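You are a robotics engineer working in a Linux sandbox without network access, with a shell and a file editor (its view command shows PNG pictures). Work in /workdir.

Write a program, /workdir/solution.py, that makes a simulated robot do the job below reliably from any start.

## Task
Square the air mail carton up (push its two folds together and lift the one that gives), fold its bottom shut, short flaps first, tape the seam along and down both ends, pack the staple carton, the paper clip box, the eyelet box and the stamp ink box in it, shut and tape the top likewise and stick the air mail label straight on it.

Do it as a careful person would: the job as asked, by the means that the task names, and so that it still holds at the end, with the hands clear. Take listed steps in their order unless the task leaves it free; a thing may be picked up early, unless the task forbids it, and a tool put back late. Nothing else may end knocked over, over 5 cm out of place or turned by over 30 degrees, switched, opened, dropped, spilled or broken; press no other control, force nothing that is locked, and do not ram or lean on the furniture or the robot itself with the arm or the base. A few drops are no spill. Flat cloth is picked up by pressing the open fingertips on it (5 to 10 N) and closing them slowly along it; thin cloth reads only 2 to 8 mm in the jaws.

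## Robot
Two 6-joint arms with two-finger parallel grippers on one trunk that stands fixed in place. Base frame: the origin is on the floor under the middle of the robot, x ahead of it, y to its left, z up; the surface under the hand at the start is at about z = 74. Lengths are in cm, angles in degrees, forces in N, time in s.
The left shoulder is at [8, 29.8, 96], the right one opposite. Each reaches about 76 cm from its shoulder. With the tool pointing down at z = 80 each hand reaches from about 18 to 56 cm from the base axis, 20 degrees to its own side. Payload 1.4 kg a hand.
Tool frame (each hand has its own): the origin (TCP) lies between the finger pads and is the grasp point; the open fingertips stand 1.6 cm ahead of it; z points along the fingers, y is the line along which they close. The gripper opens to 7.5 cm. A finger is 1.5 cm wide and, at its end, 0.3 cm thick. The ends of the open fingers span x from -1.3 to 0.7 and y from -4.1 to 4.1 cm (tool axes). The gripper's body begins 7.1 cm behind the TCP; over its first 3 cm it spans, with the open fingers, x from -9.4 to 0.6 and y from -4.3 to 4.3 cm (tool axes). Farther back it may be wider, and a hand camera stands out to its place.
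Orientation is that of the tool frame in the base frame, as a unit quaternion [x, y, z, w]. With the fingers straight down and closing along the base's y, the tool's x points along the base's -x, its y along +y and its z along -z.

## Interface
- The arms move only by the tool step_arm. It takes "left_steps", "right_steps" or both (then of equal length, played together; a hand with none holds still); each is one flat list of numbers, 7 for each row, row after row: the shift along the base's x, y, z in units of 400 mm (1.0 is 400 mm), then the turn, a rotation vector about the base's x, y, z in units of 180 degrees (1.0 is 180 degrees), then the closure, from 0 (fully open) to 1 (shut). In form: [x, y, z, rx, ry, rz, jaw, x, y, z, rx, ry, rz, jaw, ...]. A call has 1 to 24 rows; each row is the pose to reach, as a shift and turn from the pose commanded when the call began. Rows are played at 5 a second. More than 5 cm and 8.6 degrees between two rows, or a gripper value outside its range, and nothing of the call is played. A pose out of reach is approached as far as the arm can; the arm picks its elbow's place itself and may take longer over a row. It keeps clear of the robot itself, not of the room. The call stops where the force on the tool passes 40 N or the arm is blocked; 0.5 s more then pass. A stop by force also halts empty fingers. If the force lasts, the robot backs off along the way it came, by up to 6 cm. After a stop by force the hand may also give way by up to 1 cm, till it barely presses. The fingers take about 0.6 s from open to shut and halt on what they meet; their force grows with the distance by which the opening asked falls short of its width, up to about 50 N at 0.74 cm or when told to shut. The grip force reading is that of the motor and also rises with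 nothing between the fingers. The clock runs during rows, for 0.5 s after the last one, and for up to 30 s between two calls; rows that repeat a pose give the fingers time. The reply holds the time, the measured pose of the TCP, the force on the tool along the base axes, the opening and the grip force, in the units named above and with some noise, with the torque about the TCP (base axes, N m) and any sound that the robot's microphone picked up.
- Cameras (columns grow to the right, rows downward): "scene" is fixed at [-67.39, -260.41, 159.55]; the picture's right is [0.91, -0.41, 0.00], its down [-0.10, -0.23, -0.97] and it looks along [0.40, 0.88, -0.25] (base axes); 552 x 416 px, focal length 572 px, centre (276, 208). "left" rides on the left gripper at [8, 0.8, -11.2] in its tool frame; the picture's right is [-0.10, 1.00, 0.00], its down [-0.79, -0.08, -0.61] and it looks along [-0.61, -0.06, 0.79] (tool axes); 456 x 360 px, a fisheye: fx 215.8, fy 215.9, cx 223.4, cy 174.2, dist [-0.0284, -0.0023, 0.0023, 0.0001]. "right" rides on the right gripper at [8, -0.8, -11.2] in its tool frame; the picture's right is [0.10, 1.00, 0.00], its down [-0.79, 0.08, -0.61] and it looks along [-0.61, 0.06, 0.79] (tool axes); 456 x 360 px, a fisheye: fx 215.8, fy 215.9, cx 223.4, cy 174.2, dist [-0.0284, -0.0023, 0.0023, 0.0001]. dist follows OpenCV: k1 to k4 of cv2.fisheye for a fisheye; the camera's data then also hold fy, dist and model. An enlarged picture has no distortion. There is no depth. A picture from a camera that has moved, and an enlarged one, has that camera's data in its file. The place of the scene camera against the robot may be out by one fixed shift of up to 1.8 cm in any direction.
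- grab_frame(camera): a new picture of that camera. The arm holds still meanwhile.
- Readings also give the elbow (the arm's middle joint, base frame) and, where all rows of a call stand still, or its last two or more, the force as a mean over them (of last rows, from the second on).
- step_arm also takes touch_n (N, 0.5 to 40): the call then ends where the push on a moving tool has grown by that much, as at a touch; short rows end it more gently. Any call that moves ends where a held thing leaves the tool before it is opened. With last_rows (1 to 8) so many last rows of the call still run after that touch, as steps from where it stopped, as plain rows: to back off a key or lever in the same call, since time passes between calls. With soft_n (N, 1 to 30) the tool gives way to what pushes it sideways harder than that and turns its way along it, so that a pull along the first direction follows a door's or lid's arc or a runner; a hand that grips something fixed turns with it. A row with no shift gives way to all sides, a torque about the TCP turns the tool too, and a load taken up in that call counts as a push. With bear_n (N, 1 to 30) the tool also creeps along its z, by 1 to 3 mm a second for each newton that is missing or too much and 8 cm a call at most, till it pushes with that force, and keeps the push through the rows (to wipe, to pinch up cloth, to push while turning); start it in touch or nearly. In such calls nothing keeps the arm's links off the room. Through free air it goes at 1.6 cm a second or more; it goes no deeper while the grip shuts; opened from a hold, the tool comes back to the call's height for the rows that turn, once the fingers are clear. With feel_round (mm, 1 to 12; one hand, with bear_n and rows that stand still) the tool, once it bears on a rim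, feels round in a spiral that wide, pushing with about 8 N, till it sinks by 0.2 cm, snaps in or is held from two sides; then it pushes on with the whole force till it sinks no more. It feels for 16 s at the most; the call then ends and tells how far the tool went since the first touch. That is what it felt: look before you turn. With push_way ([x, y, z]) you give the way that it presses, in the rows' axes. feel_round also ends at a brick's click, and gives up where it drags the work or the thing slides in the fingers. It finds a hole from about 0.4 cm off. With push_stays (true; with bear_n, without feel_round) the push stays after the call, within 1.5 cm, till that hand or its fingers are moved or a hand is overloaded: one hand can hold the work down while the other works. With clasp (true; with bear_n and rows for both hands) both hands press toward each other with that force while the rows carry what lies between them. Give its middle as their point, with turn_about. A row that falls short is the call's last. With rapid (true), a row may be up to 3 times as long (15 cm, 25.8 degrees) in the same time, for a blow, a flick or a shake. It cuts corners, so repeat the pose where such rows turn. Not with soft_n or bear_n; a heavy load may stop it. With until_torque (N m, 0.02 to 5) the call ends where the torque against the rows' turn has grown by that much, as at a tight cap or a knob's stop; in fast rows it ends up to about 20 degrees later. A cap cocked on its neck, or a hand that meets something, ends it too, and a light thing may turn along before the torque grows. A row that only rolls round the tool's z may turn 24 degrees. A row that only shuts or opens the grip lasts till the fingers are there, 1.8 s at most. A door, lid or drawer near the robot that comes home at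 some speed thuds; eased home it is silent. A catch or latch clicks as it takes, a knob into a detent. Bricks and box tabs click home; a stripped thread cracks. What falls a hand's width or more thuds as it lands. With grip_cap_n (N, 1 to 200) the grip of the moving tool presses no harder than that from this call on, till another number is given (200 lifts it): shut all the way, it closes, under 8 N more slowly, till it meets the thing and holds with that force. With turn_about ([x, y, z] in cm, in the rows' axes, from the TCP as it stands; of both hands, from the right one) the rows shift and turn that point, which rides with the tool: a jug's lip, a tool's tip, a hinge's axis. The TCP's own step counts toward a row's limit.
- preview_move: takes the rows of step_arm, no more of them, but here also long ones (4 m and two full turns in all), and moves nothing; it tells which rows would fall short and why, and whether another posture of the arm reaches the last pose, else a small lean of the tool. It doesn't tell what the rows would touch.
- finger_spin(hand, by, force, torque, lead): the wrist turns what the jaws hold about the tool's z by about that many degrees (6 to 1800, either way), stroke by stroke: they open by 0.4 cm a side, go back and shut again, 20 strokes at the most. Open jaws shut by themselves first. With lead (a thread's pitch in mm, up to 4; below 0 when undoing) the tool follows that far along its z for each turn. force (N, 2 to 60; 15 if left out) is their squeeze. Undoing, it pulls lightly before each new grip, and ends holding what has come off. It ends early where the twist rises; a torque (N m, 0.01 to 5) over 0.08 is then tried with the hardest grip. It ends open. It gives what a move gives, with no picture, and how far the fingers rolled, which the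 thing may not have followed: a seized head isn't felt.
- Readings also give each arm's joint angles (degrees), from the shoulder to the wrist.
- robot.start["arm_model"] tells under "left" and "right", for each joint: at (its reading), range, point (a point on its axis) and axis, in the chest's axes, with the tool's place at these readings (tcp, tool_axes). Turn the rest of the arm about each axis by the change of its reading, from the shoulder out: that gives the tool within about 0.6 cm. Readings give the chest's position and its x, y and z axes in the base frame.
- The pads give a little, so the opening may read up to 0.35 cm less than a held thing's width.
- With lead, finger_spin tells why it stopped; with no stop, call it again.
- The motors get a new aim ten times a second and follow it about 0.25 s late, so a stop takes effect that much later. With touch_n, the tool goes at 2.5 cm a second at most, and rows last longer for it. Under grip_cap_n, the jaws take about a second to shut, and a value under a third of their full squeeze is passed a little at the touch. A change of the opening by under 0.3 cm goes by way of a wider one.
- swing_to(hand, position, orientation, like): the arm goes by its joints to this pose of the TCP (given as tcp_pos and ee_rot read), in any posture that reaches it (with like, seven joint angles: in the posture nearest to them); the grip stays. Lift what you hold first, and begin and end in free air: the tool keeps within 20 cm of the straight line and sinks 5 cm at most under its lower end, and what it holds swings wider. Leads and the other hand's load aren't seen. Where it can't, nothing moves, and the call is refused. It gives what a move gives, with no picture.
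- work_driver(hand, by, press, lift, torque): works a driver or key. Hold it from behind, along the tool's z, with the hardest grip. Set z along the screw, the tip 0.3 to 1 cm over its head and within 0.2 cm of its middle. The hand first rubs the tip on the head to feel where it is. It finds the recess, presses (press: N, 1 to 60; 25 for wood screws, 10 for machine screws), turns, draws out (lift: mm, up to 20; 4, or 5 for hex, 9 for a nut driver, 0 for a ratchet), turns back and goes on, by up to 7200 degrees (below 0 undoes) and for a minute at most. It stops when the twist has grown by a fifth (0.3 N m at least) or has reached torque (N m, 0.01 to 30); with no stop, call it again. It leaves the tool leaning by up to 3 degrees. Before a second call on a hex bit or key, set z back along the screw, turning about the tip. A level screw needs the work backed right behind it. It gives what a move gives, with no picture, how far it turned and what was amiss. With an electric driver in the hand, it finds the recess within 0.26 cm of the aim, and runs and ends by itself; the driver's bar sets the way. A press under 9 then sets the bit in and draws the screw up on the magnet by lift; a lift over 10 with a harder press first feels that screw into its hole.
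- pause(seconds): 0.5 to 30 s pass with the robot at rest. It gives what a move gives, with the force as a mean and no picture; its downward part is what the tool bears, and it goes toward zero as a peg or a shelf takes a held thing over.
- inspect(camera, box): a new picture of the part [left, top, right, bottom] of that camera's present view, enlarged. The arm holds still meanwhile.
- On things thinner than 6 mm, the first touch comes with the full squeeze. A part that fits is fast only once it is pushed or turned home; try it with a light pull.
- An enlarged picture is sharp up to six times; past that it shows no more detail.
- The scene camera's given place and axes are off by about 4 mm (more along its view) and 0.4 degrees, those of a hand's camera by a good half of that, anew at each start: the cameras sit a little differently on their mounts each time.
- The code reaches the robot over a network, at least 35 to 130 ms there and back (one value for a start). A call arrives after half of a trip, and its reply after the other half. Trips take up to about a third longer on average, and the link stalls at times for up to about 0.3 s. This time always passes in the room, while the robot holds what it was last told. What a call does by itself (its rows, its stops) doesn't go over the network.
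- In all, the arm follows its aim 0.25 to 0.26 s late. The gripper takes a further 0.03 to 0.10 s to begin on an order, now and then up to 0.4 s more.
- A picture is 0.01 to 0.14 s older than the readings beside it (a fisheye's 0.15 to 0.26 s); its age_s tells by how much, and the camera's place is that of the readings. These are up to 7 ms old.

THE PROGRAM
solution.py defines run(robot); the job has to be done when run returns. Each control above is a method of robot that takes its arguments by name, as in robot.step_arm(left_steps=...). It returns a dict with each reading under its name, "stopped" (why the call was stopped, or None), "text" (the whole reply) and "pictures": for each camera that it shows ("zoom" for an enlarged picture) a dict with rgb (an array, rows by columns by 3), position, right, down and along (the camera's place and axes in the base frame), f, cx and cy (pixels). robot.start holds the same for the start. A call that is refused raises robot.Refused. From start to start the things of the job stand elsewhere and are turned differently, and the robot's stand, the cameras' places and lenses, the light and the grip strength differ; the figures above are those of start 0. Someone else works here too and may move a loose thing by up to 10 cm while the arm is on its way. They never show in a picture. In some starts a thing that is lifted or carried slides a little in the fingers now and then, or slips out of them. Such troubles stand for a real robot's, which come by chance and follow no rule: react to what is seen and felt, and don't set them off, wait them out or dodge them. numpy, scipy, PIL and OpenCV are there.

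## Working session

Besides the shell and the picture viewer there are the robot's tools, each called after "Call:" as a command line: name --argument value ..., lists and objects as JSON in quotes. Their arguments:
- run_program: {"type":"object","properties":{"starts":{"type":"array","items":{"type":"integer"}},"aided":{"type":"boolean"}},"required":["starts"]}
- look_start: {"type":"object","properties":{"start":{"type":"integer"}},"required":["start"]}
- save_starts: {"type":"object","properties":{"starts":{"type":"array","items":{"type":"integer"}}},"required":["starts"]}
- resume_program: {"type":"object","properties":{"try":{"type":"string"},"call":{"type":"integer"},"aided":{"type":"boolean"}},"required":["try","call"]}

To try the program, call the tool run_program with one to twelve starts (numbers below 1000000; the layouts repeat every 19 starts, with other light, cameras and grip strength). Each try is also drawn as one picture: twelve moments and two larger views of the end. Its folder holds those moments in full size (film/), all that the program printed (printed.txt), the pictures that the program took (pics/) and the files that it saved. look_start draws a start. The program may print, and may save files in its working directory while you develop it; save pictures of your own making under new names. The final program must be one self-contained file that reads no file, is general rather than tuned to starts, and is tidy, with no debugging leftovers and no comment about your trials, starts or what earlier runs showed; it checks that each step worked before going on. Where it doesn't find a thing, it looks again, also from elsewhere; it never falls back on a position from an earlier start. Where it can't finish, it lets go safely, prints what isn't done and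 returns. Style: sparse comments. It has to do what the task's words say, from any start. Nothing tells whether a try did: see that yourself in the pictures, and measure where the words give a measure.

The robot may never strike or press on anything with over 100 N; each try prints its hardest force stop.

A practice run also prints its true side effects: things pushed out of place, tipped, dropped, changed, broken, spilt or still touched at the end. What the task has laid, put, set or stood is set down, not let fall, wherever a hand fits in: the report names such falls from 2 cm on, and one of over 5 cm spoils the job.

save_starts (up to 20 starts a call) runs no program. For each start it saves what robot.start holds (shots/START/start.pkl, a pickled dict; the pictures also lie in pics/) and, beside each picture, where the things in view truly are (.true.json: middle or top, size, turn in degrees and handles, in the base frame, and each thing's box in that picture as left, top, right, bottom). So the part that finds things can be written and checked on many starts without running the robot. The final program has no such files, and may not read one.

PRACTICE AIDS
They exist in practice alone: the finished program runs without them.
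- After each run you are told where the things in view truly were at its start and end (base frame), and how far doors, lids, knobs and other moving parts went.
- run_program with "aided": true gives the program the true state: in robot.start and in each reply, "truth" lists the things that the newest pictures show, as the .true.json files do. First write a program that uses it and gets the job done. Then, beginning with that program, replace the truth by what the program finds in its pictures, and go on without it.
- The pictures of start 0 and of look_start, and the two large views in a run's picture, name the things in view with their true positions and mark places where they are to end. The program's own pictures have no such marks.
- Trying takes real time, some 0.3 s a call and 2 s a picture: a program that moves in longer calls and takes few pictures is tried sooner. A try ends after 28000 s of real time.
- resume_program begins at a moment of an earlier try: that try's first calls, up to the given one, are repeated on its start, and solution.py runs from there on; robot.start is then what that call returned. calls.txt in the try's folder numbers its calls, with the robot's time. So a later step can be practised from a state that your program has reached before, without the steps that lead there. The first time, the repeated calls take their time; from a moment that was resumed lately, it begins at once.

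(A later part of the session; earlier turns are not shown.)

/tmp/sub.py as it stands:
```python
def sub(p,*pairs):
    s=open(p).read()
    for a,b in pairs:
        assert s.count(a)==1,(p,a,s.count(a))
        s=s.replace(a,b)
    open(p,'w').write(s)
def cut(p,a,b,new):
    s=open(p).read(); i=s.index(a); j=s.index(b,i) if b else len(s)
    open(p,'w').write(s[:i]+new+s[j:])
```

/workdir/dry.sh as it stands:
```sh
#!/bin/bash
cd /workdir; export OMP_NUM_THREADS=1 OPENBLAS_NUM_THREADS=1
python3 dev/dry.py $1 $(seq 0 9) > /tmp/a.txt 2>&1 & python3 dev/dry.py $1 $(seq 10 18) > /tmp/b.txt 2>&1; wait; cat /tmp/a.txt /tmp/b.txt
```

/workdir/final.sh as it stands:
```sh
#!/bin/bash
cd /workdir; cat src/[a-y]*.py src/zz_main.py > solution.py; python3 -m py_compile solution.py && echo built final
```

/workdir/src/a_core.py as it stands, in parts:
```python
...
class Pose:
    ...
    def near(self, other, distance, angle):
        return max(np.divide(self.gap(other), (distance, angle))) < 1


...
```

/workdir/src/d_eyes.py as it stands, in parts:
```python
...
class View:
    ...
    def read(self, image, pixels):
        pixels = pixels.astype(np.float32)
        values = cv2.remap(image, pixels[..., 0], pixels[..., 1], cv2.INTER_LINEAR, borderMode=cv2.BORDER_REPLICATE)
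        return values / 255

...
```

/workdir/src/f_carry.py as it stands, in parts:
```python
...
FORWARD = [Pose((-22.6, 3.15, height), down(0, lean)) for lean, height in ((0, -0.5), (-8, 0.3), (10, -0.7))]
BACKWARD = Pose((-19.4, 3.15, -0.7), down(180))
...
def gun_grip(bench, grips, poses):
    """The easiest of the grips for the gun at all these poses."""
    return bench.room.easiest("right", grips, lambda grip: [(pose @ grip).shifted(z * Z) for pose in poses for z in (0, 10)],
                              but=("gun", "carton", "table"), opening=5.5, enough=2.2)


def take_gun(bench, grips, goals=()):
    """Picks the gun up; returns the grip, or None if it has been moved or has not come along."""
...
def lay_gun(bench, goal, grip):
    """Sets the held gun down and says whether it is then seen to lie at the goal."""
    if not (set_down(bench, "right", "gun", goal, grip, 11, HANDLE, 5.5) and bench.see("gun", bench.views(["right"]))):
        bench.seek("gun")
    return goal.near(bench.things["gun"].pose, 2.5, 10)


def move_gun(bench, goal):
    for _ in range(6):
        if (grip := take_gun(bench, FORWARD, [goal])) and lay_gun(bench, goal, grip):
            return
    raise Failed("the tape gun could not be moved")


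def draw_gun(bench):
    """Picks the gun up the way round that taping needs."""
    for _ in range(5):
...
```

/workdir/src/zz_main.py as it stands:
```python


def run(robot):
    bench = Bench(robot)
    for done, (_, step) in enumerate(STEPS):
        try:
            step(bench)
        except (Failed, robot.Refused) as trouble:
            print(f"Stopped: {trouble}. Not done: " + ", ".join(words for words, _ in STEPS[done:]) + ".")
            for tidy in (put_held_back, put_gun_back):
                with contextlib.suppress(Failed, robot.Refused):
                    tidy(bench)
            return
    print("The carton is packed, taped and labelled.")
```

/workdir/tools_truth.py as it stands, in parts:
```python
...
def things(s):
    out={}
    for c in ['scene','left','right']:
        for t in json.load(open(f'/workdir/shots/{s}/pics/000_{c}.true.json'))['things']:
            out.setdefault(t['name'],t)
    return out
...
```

```bash
cd /workdir && python3 - <<'E'
exec(open('/tmp/sub.py').read())
sub('src/f_carry.py',('''def move_gun(bench, goal):
    for _ in range(6):
        if (grip := take_gun(bench, FORWARD, [goal])) and lay_gun(bench, goal, grip):
            return
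''','''def move_gun(bench, goal):
    """Takes the gun to the goal, by way of its parking place where no grip serves both ends."""
    grips = FORWARD + [BACKWARD]
    for _ in range(7):
        pose = bench.things["gun"].pose
        stop = goal if pose.near(bench.gun_park, 3, 12) or gun_grip(bench, grips, [pose, goal])[1] > 0.3 else bench.gun_park
        if (grip := take_gun(bench, grips, [stop])) and lay_gun(bench, stop, grip) and stop is goal:
            return
'''))
E
cat dev/dry.py | head -80; FROM=1 ./dry.sh 11
```

```text
"""Geometry dry run: perfect arms, vision stubbed. Prints the tightest spots of each step.  dry.py last layouts..."""
import os,sys
os.makedirs('/tmp/dry_start%d'%os.getpid(),exist_ok=True); os.chdir('/tmp/dry_start%d'%os.getpid())
exec(open('/workdir/dev/sv.py').read()); exec(compile(open('/workdir/src/z_dev.py').read(),'z_dev','exec'))
from scipy.spatial.transform import Rotation as Ro
class Fake:
    class Refused(Exception): pass
    def __init__(s,start): s.start=start; s.s=dict(start,text='',stopped=None); s.n=0; s.t=0
    def step_arm(s,**k):
        for h in HANDS:
            if h+'_steps' in k:
                r=np.array(k[h+'_steps']).reshape(-1,7); n=len(r); assert n<=24
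                s.s[h+'_gripper_width']=7.5*(1-r[-1,6]) or HELD[h]
        s.t+=n/5+.6; s.n+=1
        return dict(s.s)
    def pause(s,seconds): s.t+=seconds; s.n+=1; return dict(s.s)
HELD={'left':4.0,'right':2.0}
worst={}
SNAPS.clear()
def dry_move(self,left=None,right=None,**k):
    who=caller().split(':')[0] if not os.environ.get('LINES') else caller()
    trav='travel' in (sys._getframe(1).f_code.co_name,sys._getframe(2).f_code.co_name)
    start=dict(self.want); why=_move(self,left,right,**k); b=BENCH[0]
    paths={h:[w[0] if isinstance(w,tuple) else w for w in (p if isinstance(p,list) else [p])] for h,p in zip(HANDS,(left,right)) if p is not None}
    if trav: paths={h:p[-1:] for h,p in paths.items()}
    obs={**b.room.fixed,**{n:t.boxes() for n,t in b.things.items() if n!='carton'},'robot':FIXTURES}
    def note(what,v,lim):
        if v<lim: worst[who,what]=min(worst.get((who,what),99),v)
    for i in range(max(map(len,paths.values()))):
        now={h:paths[h][min(i,len(paths[h])-1)] if h in paths else self.want[h] for h in HANDS}
        balls={h:b.room.balls(h,now[h]) for h in HANDS}
        note('arms',apart(*balls.values()),1.5)
        for h in paths:
            if 'carton' in b.things and not who.startswith('put_in'): note(h[0]+'-armcarton',clear_of(balls[h][6:26],b.things['carton'].boxes()),.8)
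            note(h[0]+'-margin',margin(h,now[h]),float(os.environ.get('M',10)))
            for n,o in obs.items():
                if who.split(':')[0] in ('take_up','let_go','put_in','drag_box','set_down','open_flat','slide_flat') and (n=='table' or n in b.things and np.linalg.norm(b.things[n].pose@((-21,3,0) if n=='gun' else (0,0,0))-now[h].p)<6 or who.startswith('drag') and n in BOXES): continue
                note(h[0]+'-'+n.split()[0],clear_of(balls[h][6:],np.array(o)),1.5)
    return why
Arms.move=dry_move
Arms.pose=lambda s,h: s.want[h] if hasattr(s,'want') else s.flaws[h].true(s.read(h))
Bench.see,Bench.seek=_see,_seek
class FakeFit:
    sure=True; share=1.0
def locate(thing,spread,views,*a):
    f=FakeFit(); f.thing=thing
    n=sum(len(v.outline(thing.colours,thing.boxes())[0]) for v in views)
    g=sys._getframe(1)
    while g.f_code.co_name in ('see','seek','hover','<genexpr>'): g=g.f_back
    if n<(60 if len(thing.colours)==12 else 25): worst[g.f_code.co_name,'sees']=min(worst.get((g.f_code.co_name,'sees'),999),n)
    return f
def view(s,h,held=NOTHING):
    r=s.arms.robot; r.t+=.1; r.n+=1; r.pics=getattr(r,'pics',0)+1
    v=copy.copy([w for w in V if w.hand==h][0]); tool=s.arms.want[h]; v.pose=tool@s.mounts[h]
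    v.balls=np.vstack([placed(tool,hand_balls(h,round(s.arms.opening[h],1))[6:]+(0,0,0,.6)),np.vstack([arm_balls(OTHER[h],s.arms.want[OTHER[h]],s.arms.opening[OTHER[h]]),held])+(0,0,0,1)])
    return v
Eyes.view=view
holds=lambda bench,hand,width: True
sits_well=lambda *a: True
probed=lambda *a: [0]
def check_flaps(bench,pair):
    bench.look_from(LOOKOUTS[0]); return flaps(bench,pair)
_n=[0]
def in_carton(*a):
    _n[0]+=1; return _n[0]%2==0
seat_in_hand=lambda b: BACKWARD
def taped(b):
    b.look_from(LOOKOUTS[0]); return True
class Fit:
    sure=True; share=1.; count=1
    def __init__(s,t,*a): s.thing=t[0]
_tp=taping_place
def taping_place(b):
    p=_tp(b); INFO.append('tape'+fmt((*p.p[:2],heading(p.R[:,0])),0)); return p
_lp=label_plan
def label_plan(b):
    r=_lp(b); g,_,lid=r; INFO.append('label skew %.0f pitch %.0f hd %.0f'%(np.degrees(np.arcsin(g.R[1,2])),np.degrees(np.arcsin(abs(g.R[0,1]))),heading(lid.R[:,0]))); return r
INFO=[]
if os.path.exists('/workdir/dev/dry_patch.py'): exec(open('/workdir/dev/dry_patch.py').read())
for k in map(int,sys.argv[2:]):
0 near 20 spot 42 park (36 -40) 43 t=802 n=433 pics=110 cpu=15 tape(42 2 144) tape(42 2 140) label skew 0 pitch 30 hd 80 
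    let_go: l-armcarton 0.1; take_label: r-label 0.6, r-feeder 0.6; dab: arms -0.4
1 near 18 spot 42 park (34 -52) 25 t=799 n=425 pics=108 cpu=14 tape(42 2 144) tape(42 2 140) label skew 0 pitch 50 hd 80 
    take_up: r-robot -0.6; let_go: l-armcarton 0.1; take_label: r-label 0.7, r-feeder 1.0; dab: arms -0.4; set_down: r-robot -0.6
2 near 25 spot 42 park (31 -52) 25 t=818 n=439 pics=110 cpu=14 tape(42 2 144) tape(42 2 140) label skew 0 pitch 40 hd 80 
    set_down: r-feeder 1.0; take_up: l-stamp 1.4, r-feeder 1.0; turn_over: l-margin 9.7; let_go: l-armcarton 0.1; take_label: r-label 1.0, r-feeder 0.8; dab: arms -0.4
3 near 25 spot 42 park (37 -40) 49 t=822 n=455 pics=116 cpu=15 tape(42 2 144) tape(42 2 140) label skew 0 pitch 20 hd 80 
    let_go: l-armcarton 0.1; take_label: r-feeder 0.5, r-label 0.3; dab: arms -0.4
4 near 20 spot 42 park (34 -38) 55 t=772 n=419 pics=108 cpu=14 tape(42 2 144) tape(42 2 140) label skew 20 pitch 50 hd 70 
    turn_over: r-feeder 1.2; let_go: l-armcarton 0.1; take_label: r-label 0.7, r-feeder 0.8; dab: arms -0.5
5 near 16 spot 42 park (36 -38) 43 t=810 n=444 pics=114 cpu=15 tape(42 2 144) tape(42 2 140) label skew 10 pitch 40 hd 70 
    open_flat: r-label 0.7; turn_over: r-feeder 0.8, r-label 0.7; let_go: l-armcarton 0.1; take_label: r-label 0.9, r-feeder 0.7; dab: arms -0.5
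6 near 15 spot 36 park (35 -40) 43 t=809 n=449 pics=112 cpu=15 tape(38 -2 136) tape(38 -2 136) label skew 20 pitch 50 hd 70 
    turn_over: l-table 1.1, r-table 1.1; let_go: l-armcarton 0.0; fold_long: r-margin 9.4; take_label: r-label 0.7, r-feeder 0.8; dab: arms -0.5
7 near 15 spot 42 park (35 -40) 43 t=798 n=436 pics=110 cpu=14 tape(42 2 144) tape(42 2 140) label skew 20 pitch 50 hd 70 
    let_go: l-armcarton 0.1; take_label: r-label 0.7, r-feeder 0.8; dab: arms -0.5
8 near 20 spot 42 park (36 -40) 43 t=788 n=422 pics=108 cpu=14 tape(42 2 144) tape(42 2 140) label skew 0 pitch 20 hd 80 
    let_go: l-armcarton 0.1; take_label: r-feeder 0.5, r-label 0.3; dab: arms -0.4
9 near 30 spot 43 park (36 -40) 43 t=832 n=461 pics=114 cpu=14 tape(43 2 144) tape(43 2 140) label skew 0 pitch 20 hd 80 
    let_go: l-armcarton 0.1; take_label: r-feeder 0.5, r-label 0.3; dab: arms -0.4
10 near 30 spot 43 park (36 -40) 49 t=807 n=446 pics=112 cpu=15 tape(43 2 144) tape(43 2 140) label skew 0 pitch 20 hd 80 
    let_go: l-armcarton 0.1; take_label: r-feeder 0.5, r-label 0.3; dab: arms -0.4
11 near 17 spot 42 park (31 -40) 43 t=824 n=448 pics=112 cpu=15 tape(42 2 144) tape(42 2 140) label skew 0 pitch 30 hd 80 
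    take_up: r-robot -0.6; let_go: l-armcarton 0.1; take_label: r-label 0.6, r-feeder 0.6; dab: arms -0.4; set_down: r-robot -0.6
12 near 20 spot 42 park (34 -40) 49 t=806 n=447 pics=112 cpu=14 tape(42 2 144) tape(42 2 140) label skew 10 pitch 40 hd 70 
    set_down: r-label 1.3; let_go: l-armcarton 0.1; take_label: r-label 0.9, r-feeder 0.7; dab: arms -0.5
13 near 17 spot 42 park (37 -40) 49 t=787 n=431 pics=110 cpu=14 tape(42 2 144) tape(42 2 140) label skew 0 pitch 20 hd 80 
    take_up: l-stamp 1.4; let_go: l-armcarton 0.1; take_label: r-feeder 0.5, r-label 0.3; dab: arms -0.4
14 near 25 spot 42 park (37 -40) 49 t=776 n=423 pics=112 cpu=14 tape(42 2 144) tape(42 2 140) label skew -10 pitch 20 hd 90 
    take_up: l-stamp 1.1; let_go: l-armcarton 0.1; take_label: r-feeder 0.4, r-label 0.3; dab: arms -0.2
15 near 16 spot 42 park (28 -40) 55 t=802 n=448 pics=112 cpu=14 tape(42 2 144) tape(42 2 140) label skew 20 pitch 40 hd 70 
    let_go: l-armcarton 0.1; take_label: r-label 0.8, r-feeder 0.6; dab: arms -0.5
16 near 25 spot 42 park (37 -40) 49 t=815 n=451 pics=114 cpu=14 tape(42 2 144) tape(42 2 140) label skew 0 pitch 20 hd 80 
    let_go: l-armcarton 0.1; take_label: r-feeder 0.5, r-label 0.3; dab: arms -0.4
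17 near 20 spot 42 park (36 -40) 49 t=825 n=462 pics=120 cpu=15 tape(42 2 144) tape(42 2 140) label skew 0 pitch 30 hd 80 
    let_go: l-armcarton 0.1; take_label: r-label 0.6, r-feeder 0.6; dab: arms -0.4
18 near 25 spot 42 park (37 -40) 49 t=825 n=459 pics=114 cpu=15 tape(42 2 144) tape(42 2 140) label skew 10 pitch 50 hd 70 
    take_up: r-label 1.3; let_go: l-armcarton 0.1; take_label: r-label 0.7, r-feeder 0.9; dab: arms -0.5
```

```bash
cd /workdir && ./final.sh && wc solution.py && cp solution.py dev/final_v1.py
```

```text
built final
  2056  12559 100023 solution.py
```

Call:
run_program --starts '[114,115,116,117,118,119,120,121,122,123,124,125]'

```text
start 114: the program ran to its end; ended at 908 s after 484 calls; force stops 0; side effects: none; picture: runs/052_start114/film.png
truly, at the start (base frame, cm): air mail carton middle [40.4, 1.4, 74.2], turned -58.0 degrees; staple carton middle [49.0, 23.6, 75.5], turned -156.0 degrees; air mail carton inside top [36.6, -1.0, 81.3], turned -58.0 degrees; paper clip box middle [36.1, 44.4, 75.2], turned -136.0 degrees; eyelet box middle [49.4, 41.7, 75.4], turned 97.0 degrees; stamp ink box middle [58.1, 33.5, 75.7], turned -85.0 degrees; air mail label middle [56.2, -54.6, 81.5], turned -69.0 degrees; air mail carton left bottom flap middle [31.6, 0.0, 74.8], turned to 0.0 degrees (shut 90.0, open 0.0); air mail carton front bottom flap middle [33.1, -3.2, 74.2], turned to 0.0 degrees (shut 90.0, open 0.0); air mail carton back bottom flap middle [40.5, -15.0, 75.1], turned to 0.0 degrees (shut 90.0, open 0.0); air mail carton left wall middle [38.6, 4.4, 74.8], turned to 2.0 degrees (shut 90.0, open 0.0); air mail carton right bottom flap middle [42.7, -17.8, 74.4], turned to -0.0 degrees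 (shut 90.0, open 0.0); air mail carton back wall middle [47.8, -10.5, 75.1], turned to 178.0 degrees (shut 90.0, open 0.0); air mail carton right wall middle [49.7, -13.5, 74.4], turned to 2.0 degrees (shut 90.0, open 0.0); air mail carton left top flap middle [45.6, 8.7, 74.8], turned to 0.0 degrees (shut 90.0, open 0.0); air mail carton front top flap middle [47.8, 5.9, 74.2], turned to 0.0 degrees (shut 90.0, open 0.0)
truly, at the end (base frame, cm): air mail carton middle [50.0, 0.4, 79.2], turned -102.0 degrees; air mail label middle [45.1, 0.6, 84.5], turned -10.0 degrees; blue tape gun middle [50.8, -36.5, 76.9], turned 0.0 degrees; air mail carton left top flap middle [44.6, 8.6, 83.8], turned to 91.4 degrees (shut 90.0, open 0.0); air mail carton left wall middle [45.2, 12.1, 79.2], turned to 87.4 degrees (shut 90.0, open 0.0); air mail carton right wall middle [40.7, -8.8, 79.2], turned to 87.4 degrees (shut 90.0, open 0.0); air mail carton right top flap middle [41.3, -5.3, 83.8], turned to 92.5 degrees (shut 90.0, open 0.0); air mail carton back top flap middle [39.4, 2.1, 84.3], turned to 90.0 degrees (shut 90.0, open 0.0); air mail carton back wall middle [35.9, 2.9, 79.2], turned to 92.6 degrees (shut 90.0, open 0.0); label feeder middle [58.6, -53.7, 77.7], turned -69.0 degrees; air mail carton front top flap middle [46.6, 1.2, 84.3], turned to 90.3 degrees (shut 90.0, open 0.0)
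truly, parts that move: air mail carton left bottom flap turns from 90 (shut) to 0 (open) degrees: 0 at the start, 0 to 154.2 on the way, 89.7 at the end; air mail carton front bottom flap turns from 90 (shut) to 0 (open) degrees: 0 at the start, 0 to 90.5 on the way, 89.9 at the end; air mail carton back bottom flap turns from 90 (shut) to 0 (open) degrees: 0 at the start, 0 to 90.5 on the way, 90 at the end; air mail carton left wall turns from 90 (shut) to 0 (open) degrees: 2 at the start, 2 to 135 on the way, 87.4 at the end; air mail carton right bottom flap turns from 90 (shut) to 0 (open) degrees: -0 at the start, -0 to 155.6 on the way, 89.7 at the end; air mail carton back wall turns from 90 (shut) to 0 (open) degrees: 178 at the start, 45 to 178 on the way, 92.6 at the end; air mail carton right wall turns from 90 (shut) to 0 (open) degrees: 2 at the start, 2 to 135 on the way, 87.4 at the end; air mail carton left top flap turns from 90 (shut) to 0 (open) degrees: 0 at the start, 0 to 151.7 on the way, 91.4 at the end
The carton is packed, taped and labelled.

start 115: the program ran to its end; ended at 891 s after 469 calls; force stops 1, the hardest at 40 N; side effects: none; picture: runs/052_start115/film.png
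truly, at the start (base frame, cm): air mail carton middle [25.1, 15.2, 74.2], turned -92.0 degrees; staple carton middle [22.6, 43.0, 75.5], turned -120.0 degrees; air mail carton inside top [20.6, 15.3, 81.3], turned -92.0 degrees; paper clip box middle [33.1, 40.1, 75.2], turned 62.0 degrees; eyelet box middle [50.4, 22.4, 75.4], turned -125.0 degrees; stamp ink box middle [46.8, 35.6, 75.7], turned -136.0 degrees; air mail label middle [43.5, -40.0, 81.5], turned -90.0 degrees; air mail carton back wall middle [24.7, 1.2, 75.1], turned to 178.0 degrees (shut 90.0, open 0.0); air mail carton back top flap middle [33.3, 0.9, 75.1], turned to 0.0 degrees (shut 90.0, open 0.0); air mail carton back bottom flap middle [16.0, 1.4, 75.1], turned to 0.0 degrees (shut 90.0, open 0.0); air mail carton front top flap middle [33.7, 14.9, 74.2], turned to 0.0 degrees (shut 90.0, open 0.0); air mail carton left wall middle [25.2, 18.7, 74.8], turned to 2.0 degrees (shut 90.0, open 0.0); air mail carton left top flap middle [33.4, 18.4, 74.8], turned to 0.0 degrees (shut 90.0, open 0.0); air mail carton front bottom flap middle [16.5, 15.4, 74.2], turned to 0.0 degrees (shut 90.0, open 0.0); air mail carton left bottom flap middle [17.0, 18.9, 74.8], turned to 0.0 degrees (shut 90.0, open 0.0); blue tape gun middle [29.9, -26.6, 76.9], turned 10.0 degrees
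truly, at the end (base frame, cm): air mail label middle [45.2, 0.0, 84.5], turned -23.0 degrees; blue tape gun middle [29.9, -26.7, 76.9], turned 10.0 degrees; label feeder middle [46.1, -40.0, 77.7], turned -90.0 degrees; air mail carton left top flap middle [46.0, 8.1, 83.8], turned to 91.8 degrees (shut 90.0, open 0.0); air mail carton right wall middle [39.1, -8.3, 79.2], turned to 87.3 degrees (shut 90.0, open 0.0); air mail carton left wall middle [47.3, 11.5, 79.2], turned to 87.3 degrees (shut 90.0, open 0.0); air mail carton right top flap middle [40.3, -4.9, 83.9], turned to 90.0 degrees (shut 90.0, open 0.0); air mail carton back top flap middle [39.7, 2.7, 84.3], turned to 89.9 degrees (shut 90.0, open 0.0); air mail carton back wall middle [36.4, 4.1, 79.2], turned to 92.7 degrees (shut 90.0, open 0.0); air mail carton front top flap middle [46.6, 0.5, 84.3], turned to 90.3 degrees (shut 90.0, open 0.0)
truly, parts that move: air mail carton back wall turns from 90 (shut) to 0 (open) degrees: 178 at the start, 45 to 178 on the way, 92.7 at the end; air mail carton back top flap turns from 90 (shut) to 0 (open) degrees: 0 at the start, -11.4 to 90.4 on the way, 89.9 at the end; air mail carton back bottom flap turns from 90 (shut) to 0 (open) degrees: 0 at the start, 0 to 90.4 on the way, 90 at the end; air mail carton front top flap turns from 90 (shut) to 0 (open) degrees: 0 at the start, -7.4 to 90.4 on the way, 90.3 at the end; air mail carton left wall turns from 90 (shut) to 0 (open) degrees: 2 at the start, 2 to 135 on the way, 87.3 at the end; air mail carton left top flap turns from 90 (shut) to 0 (open) degrees: 0 at the start, -1.1 to 152.7 on the way, 91.8 at the end; air mail carton front bottom flap turns from 90 (shut) to 0 (open) degrees: 0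 at the start, 0 to 90.4 on the way, 90 at the end; air mail carton left bottom flap turns from 90 (shut) to 0 (open) degrees: 0 at the start, 0 to 152.2 on the way, 89.7 at the end
The carton is packed, taped and labelled.

start 116: the program ran to its end; ended at 921 s after 468 calls; force stops 0; side effects: none; picture: runs/052_start116/film.png
truly, at the start (base frame, cm): air mail carton middle [46.5, 9.7, 74.2], turned -44.0 degrees; staple carton middle [38.7, 27.3, 75.5], turned 158.0 degrees; air mail carton inside top [43.3, 6.5, 81.3], turned -44.0 degrees; paper clip box middle [44.6, 41.4, 75.2], turned 88.0 degrees; eyelet box middle [53.0, 29.4, 75.4], turned -172.0 degrees; stamp ink box middle [67.6, 33.5, 75.7], turned 0.0 degrees; air mail label middle [49.5, -43.1, 81.5], turned -82.0 degrees; air mail carton front bottom flap middle [40.4, 3.5, 74.2], turned to 0.0 degrees (shut 90.0, open 0.0); air mail carton left bottom flap middle [38.2, 6.2, 74.8], turned to 0.0 degrees (shut 90.0, open 0.0); air mail carton back bottom flap middle [50.4, -6.3, 75.1], turned to 0.0 degrees (shut 90.0, open 0.0); air mail carton right bottom flap middle [53.2, -8.5, 74.4], turned to -0.0 degrees (shut 90.0, open 0.0); air mail carton left wall middle [43.9, 12.1, 74.8], turned to 2.0 degrees (shut 90.0, open 0.0); air mail carton back wall middle [56.4, -0.1, 75.1], turned to 178.0 degrees (shut 90.0, open 0.0); blue tape gun middle [53.4, -24.6, 76.9], turned 11.0 degrees; air mail carton left top flap middle [49.7, 18.0, 74.8], turned to 0.0 degrees (shut 90.0, open 0.0); air mail carton front top flap middle [52.5, 15.8, 74.2], turned to 0.0 degrees (shut 90.0, open 0.0)
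truly, at the end (base frame, cm): air mail carton middle [50.4, 0.5, 79.2], turned -103.0 degrees; air mail label middle [46.1, 1.9, 84.5], turned -13.0 degrees; label feeder middle [52.0, -42.8, 77.7], turned -82.0 degrees; air mail carton left top flap middle [45.0, 8.6, 83.8], turned to 91.3 degrees (shut 90.0, open 0.0); air mail carton left wall middle [45.6, 12.1, 79.2], turned to 87.3 degrees (shut 90.0, open 0.0); air mail carton right wall middle [41.0, -8.7, 79.2], turned to 87.3 degrees (shut 90.0, open 0.0); air mail carton right top flap middle [41.6, -5.2, 83.9], turned to 91.1 degrees (shut 90.0, open 0.0); blue tape gun middle [53.6, -24.3, 76.9], turned 11.0 degrees; air mail carton back top flap middle [39.7, 2.2, 84.3], turned to 90.0 degrees (shut 90.0, open 0.0); air mail carton back wall middle [36.2, 3.0, 79.2], turned to 92.7 degrees (shut 90.0, open 0.0); air mail carton front top flap middle [46.9, 1.2, 84.3], turned to 90.3 degrees (shut 90.0, open 0.0)
truly, parts that move: air mail carton front bottom flap turns from 90 (shut) to 0 (open) degrees: 0 at the start, 0 to 90.4 on the way, 90 at the end; air mail carton left bottom flap turns from 90 (shut) to 0 (open) degrees: 0 at the start, 0 to 152.9 on the way, 89.7 at the end; air mail carton back bottom flap turns from 90 (shut) to 0 (open) degrees: 0 at the start, 0 to 90.4 on the way, 90 at the end; air mail carton right bottom flap turns from 90 (shut) to 0 (open) degrees: -0 at the start, -0 to 152.4 on the way, 89.7 at the end; air mail carton left wall turns from 90 (shut) to 0 (open) degrees: 2 at the start, 2 to 135 on the way, 87.3 at the end; air mail carton back wall turns from 90 (shut) to 0 (open) degrees: 178 at the start, 45 to 178 on the way, 92.7 at the end; air mail carton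 left top flap turns from 90 (shut) to 0 (open) degrees: 0 at the start, 0 to 151.8 on the way, 91.3 at the end; air mail carton front top flap turns from 90 (shut) to 0 (open) degrees: 0 at the start, -8.7 to 90.4 on the way, 90.3 at the end
The carton is packed, taped and labelled.

start 117: the program ran to its end; ended at 924 s after 518 calls; force stops 0; side effects: none; picture: runs/052_start117/film.png
truly, at the start (base frame, cm): staple carton middle [55.9, 44.6, 75.5], turned -71.0 degrees; air mail carton inside top [51.3, 5.8, 81.3], turned -138.0 degrees; paper clip box middle [34.8, 41.2, 75.2], turned -31.0 degrees; eyelet box middle [31.6, 26.9, 75.4], turned 94.0 degrees; stamp ink box middle [63.4, 28.2, 75.7], turned -180.0 degrees; air mail label middle [58.5, -50.0, 81.5], turned -90.0 degrees; air mail carton right bottom flap middle [35.7, -3.0, 74.4], turned to -0.0 degrees (shut 90.0, open 0.0); air mail carton right wall middle [41.2, -9.2, 74.4], turned to 2.0 degrees (shut 90.0, open 0.0); air mail carton back bottom flap middle [38.1, -0.4, 75.1], turned to 0.0 degrees (shut 90.0, open 0.0); air mail carton back wall middle [43.8, -6.9, 75.1], turned to 178.0 degrees (shut 90.0, open 0.0); air mail carton right top flap middle [46.7, -15.3, 74.4], turned to -0.0 degrees (shut 90.0, open 0.0); air mail carton back top flap middle [49.6, -13.3, 75.1], turned to 0.0 degrees (shut 90.0, open 0.0); air mail carton front bottom flap middle [48.5, 8.9, 74.2], turned to 0.0 degrees (shut 90.0, open 0.0); blue tape gun middle [44.9, -36.6, 76.9], turned 10.0 degrees; air mail carton left bottom flap middle [51.4, 10.9, 74.8], turned to 0.0 degrees (shut 90.0, open 0.0); air mail carton left wall middle [56.9, 4.8, 74.8], turned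 to 2.0 degrees (shut 90.0, open 0.0)
truly, at the end (base frame, cm): air mail carton middle [35.1, 23.2, 79.2], turned -66.0 degrees; air mail label middle [58.5, -50.0, 81.5], turned -90.0 degrees; air mail carton left top flap middle [25.9, 26.5, 83.8], turned to 91.5 degrees (shut 90.0, open 0.0); air mail carton front top flap middle [31.8, 21.8, 84.3], turned to 90.3 degrees (shut 90.0, open 0.0); air mail carton back top flap middle [25.5, 18.2, 84.3], turned to 90.0 degrees (shut 90.0, open 0.0); air mail carton left wall middle [24.2, 29.7, 79.2], turned to 87.2 degrees (shut 90.0, open 0.0); air mail carton right top flap middle [31.5, 13.4, 83.9], turned to 90.0 degrees (shut 90.0, open 0.0); blue tape gun middle [44.9, -36.9, 76.9], turned 10.0 degrees; air mail carton back wall middle [22.3, 16.7, 79.2], turned to 92.8 degrees (shut 90.0, open 0.0); air mail carton right wall middle [33.1, 10.2, 79.2], turned to 87.2 degrees (shut 90.0, open 0.0); label feeder middle [61.1, -50.0, 77.7], turned -90.0 degrees
truly, parts that move: air mail carton right bottom flap turns from 90 (shut) to 0 (open) degrees: -0 at the start, -0 to 151.7 on the way, 89.7 at the end; air mail carton right wall turns from 90 (shut) to 0 (open) degrees: 2 at the start, 2 to 135 on the way, 87.2 at the end; air mail carton back bottom flap turns from 90 (shut) to 0 (open) degrees: 0 at the start, 0 to 90.4 on the way, 90 at the end; air mail carton back wall turns from 90 (shut) to 0 (open) degrees: 178 at the start, 45 to 178 on the way, 92.8 at the end; air mail carton right top flap turns from 90 (shut) to 0 (open) degrees: -0 at the start, -2.6 to 149.3 on the way, 90 at the end; air mail carton back top flap turns from 90 (shut) to 0 (open) degrees: 0 at the start, -8.8 to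 90.4 on the way, 90 at the end; air mail carton front bottom flap turns from 90 (shut) to 0 (open) degrees: 0 at the start, 0 to 90.4 on the way, 90 at the end; air mail carton left bottom flap turns from 90 (shut) to 0 (open) degrees: 0 at the start, 0 to 154.3 on the way, 89.7 at the end
Stopped: the carton could not be brought into place. Not done: tape the top, stick the label on, put the tape gun back.

start 118: the program ran to its end; ended at 856 s after 436 calls; force stops 0; side effects: none; picture: runs/052_start118/film.png
truly, at the start (base frame, cm): air mail carton middle [40.0, 17.0, 74.2], turned -90.0 degrees; staple carton middle [28.8, 49.4, 75.5], turned -51.0 degrees; air mail carton inside top [35.5, 17.0, 81.3], turned -90.0 degrees; paper clip box middle [38.0, 52.9, 75.2], turned 113.0 degrees; eyelet box middle [51.8, 34.5, 75.4], turned 41.0 degrees; stamp ink box middle [52.1, 46.6, 75.7], turned -137.0 degrees; air mail label middle [53.5, -35.0, 81.5], turned -90.0 degrees; air mail carton back bottom flap middle [31.4, 3.0, 75.1], turned to 0.0 degrees (shut 90.0, open 0.0); air mail carton right bottom flap middle [31.8, -0.5, 74.4], turned to -0.0 degrees (shut 90.0, open 0.0); air mail carton back wall middle [40.0, 3.0, 75.1], turned to 178.0 degrees (shut 90.0, open 0.0); air mail carton right wall middle [40.0, -0.5, 74.4], turned to 2.0 degrees (shut 90.0, open 0.0); air mail carton front bottom flap middle [31.4, 17.0, 74.2], turned to 0.0 degrees (shut 90.0, open 0.0); air mail carton left bottom flap middle [31.8, 20.5, 74.8], turned to 0.0 degrees (shut 90.0, open 0.0); air mail carton back top flap middle [48.6, 3.0, 75.1], turned to 0.0 degrees (shut 90.0, open 0.0); air mail carton left wall middle [40.0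, 20.5, 74.8], turned to 2.0 degrees (shut 90.0, open 0.0); blue tape gun middle [39.9, -21.6, 76.9], turned 10.0 degrees
truly, at the end (base frame, cm): air mail carton middle [49.9, -0.7, 79.2], turned -113.0 degrees; air mail label middle [45.4, 0.6, 84.5], turned -23.0 degrees; blue tape gun middle [39.9, -21.6, 76.9], turned 10.0 degrees; label feeder middle [56.1, -35.0, 77.7], turned -90.0 degrees; air mail carton left top flap middle [46.1, 8.3, 83.8], turned to 91.2 degrees (shut 90.0, open 0.0); air mail carton right wall middle [39.1, -8.1, 79.2], turned to 87.2 degrees (shut 90.0, open 0.0); air mail carton left wall middle [47.3, 11.6, 79.2], turned to 87.2 degrees (shut 90.0, open 0.0); air mail carton right top flap middle [40.3, -4.8, 83.8], turned to 92.3 degrees (shut 90.0, open 0.0); air mail carton back top flap middle [39.7, 2.8, 84.3], turned to 89.9 degrees (shut 90.0, open 0.0); air mail carton back wall middle [36.4, 4.2, 79.2], turned to 92.8 degrees (shut 90.0, open 0.0); air mail carton front top flap middle [46.6, 0.6, 84.3], turned to 90.3 degrees (shut 90.0, open 0.0); air mail carton back bottom flap middle [39.7, 2.8, 74.2], turned to 90.0 degrees (shut 90.0, open 0.0)
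truly, parts that move: air mail carton back bottom flap turns from 90 (shut) to 0 (open) degrees: 0 at the start, 0 to 90.4 on the way, 90 at the end; air mail carton right bottom flap turns from 90 (shut) to 0 (open) degrees: -0 at the start, -0 to 152.3 on the way, 89.7 at the end; air mail carton back wall turns from 90 (shut) to 0 (open) degrees: 178 at the start, 45 to 178 on the way, 92.8 at the end; air mail carton right wall turns from 90 (shut) to 0 (open) degrees: 2 at the start, 2 to 135 on the way, 87.2 at the end; air mail carton front bottom flap turns from 90 (shut) to 0 (open) degrees: 0 at the start, 0 to 90.4 on the way, 90 at the end; air mail carton left bottom flap turns from 90 (shut) to 0 (open) degrees: 0 at the start, 0 to 150.4 on the way, 89.7 at the end; air mail carton back top flap turns from 90 (shut) to 0 (open) degrees: 0 at the start, -11.2 to 90.4 on the way, 89.9 at the end; air mail carton left wall turns from 90 (shut) to 0 (open) degrees: 2 at the start, 2 to 135 on the way, 87.2 at the end
The carton is packed, taped and labelled.

start 119: the program ran to its end; ended at 923 s after 481 calls; force stops 1, the hardest at 50 N; side effects: none; picture: runs/052_start119/film.png
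truly, at the start (base frame, cm): air mail carton middle [35.2, 8.9, 74.2], turned -31.0 degrees; staple carton middle [46.1, 36.9, 75.5], turned 96.0 degrees; air mail carton inside top [32.9, 5.1, 81.3], turned -31.0 degrees; paper clip box middle [24.1, 38.2, 75.2], turned -6.0 degrees; eyelet box middle [47.2, 23.6, 75.4], turned 83.0 degrees; stamp ink box middle [37.8, 45.5, 75.7], turned -73.0 degrees; air mail label middle [57.9, -26.3, 81.5], turned -107.0 degrees; air mail carton left bottom flap middle [27.9, 3.7, 74.8], turned to 0.0 degrees (shut 90.0, open 0.0); air mail carton front bottom flap middle [30.7, 1.5, 74.2], turned to 0.0 degrees (shut 90.0, open 0.0); air mail carton left wall middle [32.2, 10.7, 74.8], turned to 2.0 degrees (shut 90.0, open 0.0); air mail carton back bottom flap middle [42.6, -5.8, 75.1], turned to 0.0 degrees (shut 90.0, open 0.0); air mail carton left top flap middle [36.5, 17.7, 74.8], turned to 0.0 degrees (shut 90.0, open 0.0); blue tape gun middle [35.0, -21.8, 76.9], turned 26.0 degrees; air mail carton back wall middle [47.1, 1.6, 75.1], turned to 178.0 degrees (shut 90.0, open 0.0); air mail carton front top flap middle [39.7, 16.2, 74.2], turned to 0.0 degrees (shut 90.0, open 0.0); air mail carton back top flap middle [51.6, 8.9, 75.1], turned to 0.0 degrees (shut 90.0, open 0.0)
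truly, at the end (base frame, cm): air mail carton middle [50.0, -0.8, 79.2], turned -112.0 degrees; air mail label middle [45.2, 1.6, 84.6], turned -24.0 degrees; blue tape gun middle [34.9, -21.6, 76.9], turned 27.0 degrees; air mail carton left top flap middle [46.1, 8.2, 83.7], turned to 92.9 degrees (shut 90.0, open 0.0); air mail carton right wall middle [39.2, -8.2, 79.2], turned to 87.4 degrees (shut 90.0, open 0.0); air mail carton left wall middle [47.3, 11.5, 79.2], turned to 87.4 degrees (shut 90.0, open 0.0); air mail carton right top flap middle [40.4, -4.9, 83.9], turned to 90.4 degrees (shut 90.0, open 0.0); air mail carton back top flap middle [39.8, 2.7, 84.3], turned to 89.9 degrees (shut 90.0, open 0.0); air mail carton back wall middle [36.5, 4.1, 79.2], turned to 92.6 degrees (shut 90.0, open 0.0); label feeder middle [60.4, -27.0, 77.7], turned -107.0 degrees; air mail carton front top flap middle [46.7, 0.6, 84.3], turned to 90.4 degrees (shut 90.0, open 0.0); air mail carton back bottom flap middle [39.8, 2.7, 74.2], turned to 90.0 degrees (shut 90.0, open 0.0)
truly, parts that move: air mail carton left bottom flap turns from 90 (shut) to 0 (open) degrees: 0 at the start, 0 to 150.1 on the way, 89.7 at the end; air mail carton front bottom flap turns from 90 (shut) to 0 (open) degrees: 0 at the start, 0 to 90.4 on the way, 90 at the end; air mail carton left wall turns from 90 (shut) to 0 (open) degrees: 2 at the start, 2 to 135 on the way, 87.4 at the end; air mail carton back bottom flap turns from 90 (shut) to 0 (open) degrees: 0 at the start, 0 to 90.4 on the way, 90 at the end; air mail carton left top flap turns from 90 (shut) to 0 (open) degrees: 0 at the start, 0 to 154 on the way, 92.9 at the end; air mail carton back wall turns from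 90 (shut) to 0 (open) degrees: 178 at the start, 45 to 178 on the way, 92.6 at the end; air mail carton front top flap turns from 90 (shut) to 0 (open) degrees: 0 at the start, -6.8 to 90.4 on the way, 90.4 at the end; air mail carton back top flap turns from 90 (shut) to 0 (open) degrees: 0 at the start, -9.3 to 90.4 on the way, 89.9 at the end
The carton is packed, taped and labelled.

start 120: the program ran to its end; ended at 1014 s after 555 calls; force stops 1, the hardest at 40 N; side effects: none; picture: runs/052_start120/film.png
truly, at the start (base frame, cm): air mail carton middle [32.2, 3.7, 74.2], turned -94.0 degrees; staple carton middle [33.9, 25.0, 75.5], turned 38.0 degrees; air mail carton inside top [27.7, 4.1, 81.3], turned -94.0 degrees; paper clip box middle [60.2, 35.9, 75.2], turned -121.0 degrees; eyelet box middle [28.7, 34.5, 75.4], turned 102.0 degrees; stamp ink box middle [46.0, 52.0, 75.7], turned -17.0 degrees; air mail label middle [57.0, -41.1, 81.5], turned -102.0 degrees; air mail carton back bottom flap middle [22.5, -9.6, 75.1], turned to 0.0 degrees (shut 90.0, open 0.0); air mail carton back wall middle [31.1, -10.2, 75.1], turned to 178.0 degrees (shut 90.0, open 0.0); air mail carton front bottom flap middle [23.6, 4.4, 74.2], turned to 0.0 degrees (shut 90.0, open 0.0); air mail carton back top flap middle [39.8, -10.9, 75.1], turned to 0.0 degrees (shut 90.0, open 0.0); air mail carton left bottom flap middle [24.2, 7.8, 74.8], turned to 0.0 degrees (shut 90.0, open 0.0); air mail carton left wall middle [32.4, 7.2, 74.8], turned to 2.0 degrees (shut 90.0, open 0.0); air mail carton front top flap middle [40.8, 3.1, 74.2], turned to 0.0 degrees (shut 90.0, open 0.0); air mail carton left top flap middle [40.7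, 6.6, 74.8], turned to 0.0 degrees (shut 90.0, open 0.0); blue tape gun middle [34.1, -30.4, 76.9], turned 15.0 degrees
truly, at the end (base frame, cm): air mail carton middle [43.1, 1.7, 79.2], turned -93.0 degrees; air mail label middle [39.3, 2.7, 84.5], turned -4.0 degrees; blue tape gun middle [34.2, -30.3, 76.9], turned 15.0 degrees; air mail carton left top flap middle [36.4, 8.8, 83.9], turned to 90.6 degrees (shut 90.0, open 0.0); air mail carton left wall middle [36.4, 12.3, 79.2], turned to 87.3 degrees (shut 90.0, open 0.0); air mail carton right wall middle [35.4, -9.0, 79.2], turned to 87.3 degrees (shut 90.0, open 0.0); air mail carton right top flap middle [35.4, -5.5, 83.8], turned to 92.4 degrees (shut 90.0, open 0.0); air mail carton back top flap middle [32.3, 1.5, 84.3], turned to 90.1 degrees (shut 90.0, open 0.0); air mail carton front top flap middle [39.5, 1.8, 84.3], turned to 90.3 degrees (shut 90.0, open 0.0); label feeder middle [59.8, -41.6, 77.7], turned -103.0 degrees; air mail carton back wall middle [28.7, 1.7, 79.2], turned to 92.7 degrees (shut 90.0, open 0.0)
truly, parts that move: air mail carton back bottom flap turns from 90 (shut) to 0 (open) degrees: 0 at the start, 0 to 90.5 on the way, 90 at the end; air mail carton back wall turns from 90 (shut) to 0 (open) degrees: 178 at the start, 45 to 178 on the way, 92.7 at the end; air mail carton front bottom flap turns from 90 (shut) to 0 (open) degrees: 0 at the start, 0 to 90.4 on the way, 90 at the end; air mail carton back top flap turns from 90 (shut) to 0 (open) degrees: 0 at the start, -11.6 to 90.4 on the way, 90.1 at the end; air mail carton left bottom flap turns from 90 (shut) to 0 (open) degrees: 0 at the start, 0 to 152.2 on the way, 89.7 at the end; air mail carton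 left wall turns from 90 (shut) to 0 (open) degrees: 2 at the start, 2 to 135 on the way, 87.3 at the end; air mail carton front top flap turns from 90 (shut) to 0 (open) degrees: 0 at the start, -10.3 to 90.4 on the way, 90.3 at the end; air mail carton left top flap turns from 90 (shut) to 0 (open) degrees: 0 at the start, -1.3 to 150.6 on the way, 90.6 at the end
The carton is packed, taped and labelled.

start 121: the program ran to its end; ended at 846 s after 458 calls; force stops 0; side effects: none; picture: runs/052_start121/film.png
truly, at the start (base frame, cm): air mail carton middle [30.6, 7.4, 74.2], turned -72.0 degrees; staple carton middle [29.7, 23.6, 75.5], turned -3.0 degrees; air mail carton inside top [26.4, 6.0, 81.3], turned -72.0 degrees; paper clip box middle [55.7, 38.8, 75.2], turned 129.0 degrees; eyelet box middle [45.7, 25.7, 75.4], turned 149.0 degrees; stamp ink box middle [43.5, 36.2, 75.7], turned -28.0 degrees; air mail label middle [58.0, -39.7, 81.5], turned -103.0 degrees; air mail carton back bottom flap middle [26.8, -8.5, 75.1], turned to 0.0 degrees (shut 90.0, open 0.0); air mail carton front bottom flap middle [22.4, 4.7, 74.2], turned to 0.0 degrees (shut 90.0, open 0.0); air mail carton back wall middle [35.0, -5.8, 75.1], turned to 178.0 degrees (shut 90.0, open 0.0); air mail carton left bottom flap middle [21.7, 8.2, 74.8], turned to 0.0 degrees (shut 90.0, open 0.0); air mail carton left wall middle [29.5, 10.8, 74.8], turned to 2.0 degrees (shut 90.0, open 0.0); air mail carton back top flap middle [43.2, -3.1, 75.1], turned to 0.0 degrees (shut 90.0, open 0.0); air mail carton front top flap middle [38.8, 10.1, 74.2], turned to 0.0 degrees (shut 90.0, open 0.0); air mail carton left top flap middle [37.4, 13.4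, 74.8], turned to 0.0 degrees (shut 90.0, open 0.0); blue tape gun middle [34.3, -27.3, 76.9], turned 12.0 degrees
truly, at the end (base frame, cm): air mail carton middle [49.8, -0.4, 79.2], turned -113.0 degrees; air mail label middle [45.8, 1.4, 84.5], turned -24.0 degrees; blue tape gun middle [34.1, -27.4, 76.9], turned 11.0 degrees; air mail carton right wall middle [38.9, -7.8, 79.2], turned to 87.3 degrees (shut 90.0, open 0.0); air mail carton left top flap middle [45.9, 8.6, 83.8], turned to 91.2 degrees (shut 90.0, open 0.0); air mail carton right top flap middle [40.1, -4.4, 83.8], turned to 92.5 degrees (shut 90.0, open 0.0); air mail carton left wall middle [47.1, 12.0, 79.2], turned to 87.3 degrees (shut 90.0, open 0.0); air mail carton back top flap middle [39.6, 3.2, 84.3], turned to 90.1 degrees (shut 90.0, open 0.0); air mail carton back wall middle [36.3, 4.6, 79.2], turned to 92.7 degrees (shut 90.0, open 0.0); label feeder middle [60.5, -40.3, 77.7], turned -103.0 degrees; air mail carton front top flap middle [46.5, 1.0, 84.3], turned to 90.3 degrees (shut 90.0, open 0.0)
truly, parts that move: air mail carton back bottom flap turns from 90 (shut) to 0 (open) degrees: 0 at the start, 0 to 90.4 on the way, 90 at the end; air mail carton front bottom flap turns from 90 (shut) to 0 (open) degrees: 0 at the start, 0 to 90.4 on the way, 90 at the end; air mail carton back wall turns from 90 (shut) to 0 (open) degrees: 178 at the start, 45 to 178 on the way, 92.7 at the end; air mail carton left bottom flap turns from 90 (shut) to 0 (open) degrees: 0 at the start, 0 to 151.5 on the way, 89.7 at the end; air mail carton left wall turns from 90 (shut) to 0 (open) degrees: 2 at the start, 2 to 135 on the way, 87.3 at the end; air mail carton back top flap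 turns from 90 (shut) to 0 (open) degrees: 0 at the start, -9.3 to 90.4 on the way, 90.1 at the end; air mail carton front top flap turns from 90 (shut) to 0 (open) degrees: 0 at the start, -14.9 to 90.4 on the way, 90.3 at the end; air mail carton left top flap turns from 90 (shut) to 0 (open) degrees: 0 at the start, 0 to 151.4 on the way, 91.2 at the end
The carton is packed, taped and labelled.

start 122: the program ran to its end; ended at 862 s after 462 calls; force stops 0; side effects: none; picture: runs/052_start122/film.png
truly, at the start (base frame, cm): staple carton middle [42.9, 44.7, 75.5], turned -176.0 degrees; air mail carton inside top [39.4, 16.3, 81.3], turned -72.0 degrees; paper clip box middle [58.4, 34.5, 75.2], turned 3.0 degrees; eyelet box middle [62.9, 20.1, 75.4], turned 20.0 degrees; stamp ink box middle [28.3, 36.3, 75.7], turned 120.0 degrees; air mail label middle [65.6, -40.5, 81.5], turned -56.0 degrees; air mail carton back bottom flap middle [39.9, 1.7, 75.1], turned to 0.0 degrees (shut 90.0, open 0.0); air mail carton right bottom flap middle [41.4, -1.5, 74.4], turned to -0.0 degrees (shut 90.0, open 0.0); air mail carton left bottom flap middle [34.7, 18.4, 74.8], turned to 0.0 degrees (shut 90.0, open 0.0); air mail carton front bottom flap middle [35.4, 14.9, 74.2], turned to 0.0 degrees (shut 90.0, open 0.0); air mail carton back wall middle [48.1, 4.4, 75.1], turned to 178.0 degrees (shut 90.0, open 0.0); air mail carton left wall middle [42.5, 21.0, 74.8], turned to 2.0 degrees (shut 90.0, open 0.0); air mail carton right wall middle [49.2, 1.0, 74.4], turned to 2.0 degrees (shut 90.0, open 0.0); air mail carton left top flap middle [50.3, 23.6, 74.8], turned to 0.0 degrees (shut 90.0, open 0.0); blue tape gun middle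 [42.1, -29.4, 76.9], turned -1.0 degrees; air mail carton back top flap middle [56.3, 7.1, 75.1], turned to 0.0 degrees (shut 90.0, open 0.0)
truly, at the end (base frame, cm): air mail carton middle [50.2, 0.4, 79.2], turned -102.0 degrees; air mail label middle [45.5, 0.8, 84.5], turned -11.0 degrees; blue tape gun middle [42.1, -29.5, 76.9], turned -1.0 degrees; air mail carton left top flap middle [44.7, 8.5, 83.8], turned to 92.1 degrees (shut 90.0, open 0.0); air mail carton left wall middle [45.3, 12.0, 79.2], turned to 87.2 degrees (shut 90.0, open 0.0); air mail carton right wall middle [40.8, -8.9, 79.2], turned to 87.2 degrees (shut 90.0, open 0.0); air mail carton right top flap middle [41.4, -5.4, 83.9], turned to 90.0 degrees (shut 90.0, open 0.0); air mail carton back top flap middle [39.5, 2.0, 84.3], turned to 89.9 degrees (shut 90.0, open 0.0); air mail carton back wall middle [36.0, 2.7, 79.2], turned to 92.8 degrees (shut 90.0, open 0.0); air mail carton front top flap middle [46.7, 1.1, 84.3], turned to 90.3 degrees (shut 90.0, open 0.0); label feeder middle [67.7, -39.1, 77.7], turned -56.0 degrees
truly, parts that move: air mail carton back bottom flap turns from 90 (shut) to 0 (open) degrees: 0 at the start, 0 to 90.4 on the way, 90 at the end; air mail carton right bottom flap turns from 90 (shut) to 0 (open) degrees: -0 at the start, -0 to 152.1 on the way, 89.7 at the end; air mail carton left bottom flap turns from 90 (shut) to 0 (open) degrees: 0 at the start, 0 to 151.2 on the way, 89.7 at the end; air mail carton front bottom flap turns from 90 (shut) to 0 (open) degrees: 0 at the start, 0 to 90.4 on the way, 90 at the end; air mail carton back wall turns from 90 (shut) to 0 (open) degrees: 178 at the start, 45 to 178 on the way, 92.8 at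 the end; air mail carton left wall turns from 90 (shut) to 0 (open) degrees: 2 at the start, 2 to 135 on the way, 87.2 at the end; air mail carton right wall turns from 90 (shut) to 0 (open) degrees: 2 at the start, 2 to 135 on the way, 87.2 at the end; air mail carton left top flap turns from 90 (shut) to 0 (open) degrees: 0 at the start, 0 to 153.1 on the way, 92.1 at the end
The carton is packed, taped and labelled.

start 123: the program ran to its end; ended at 949 s after 517 calls; force stops 0; side effects: none; picture: runs/052_start123/film.png
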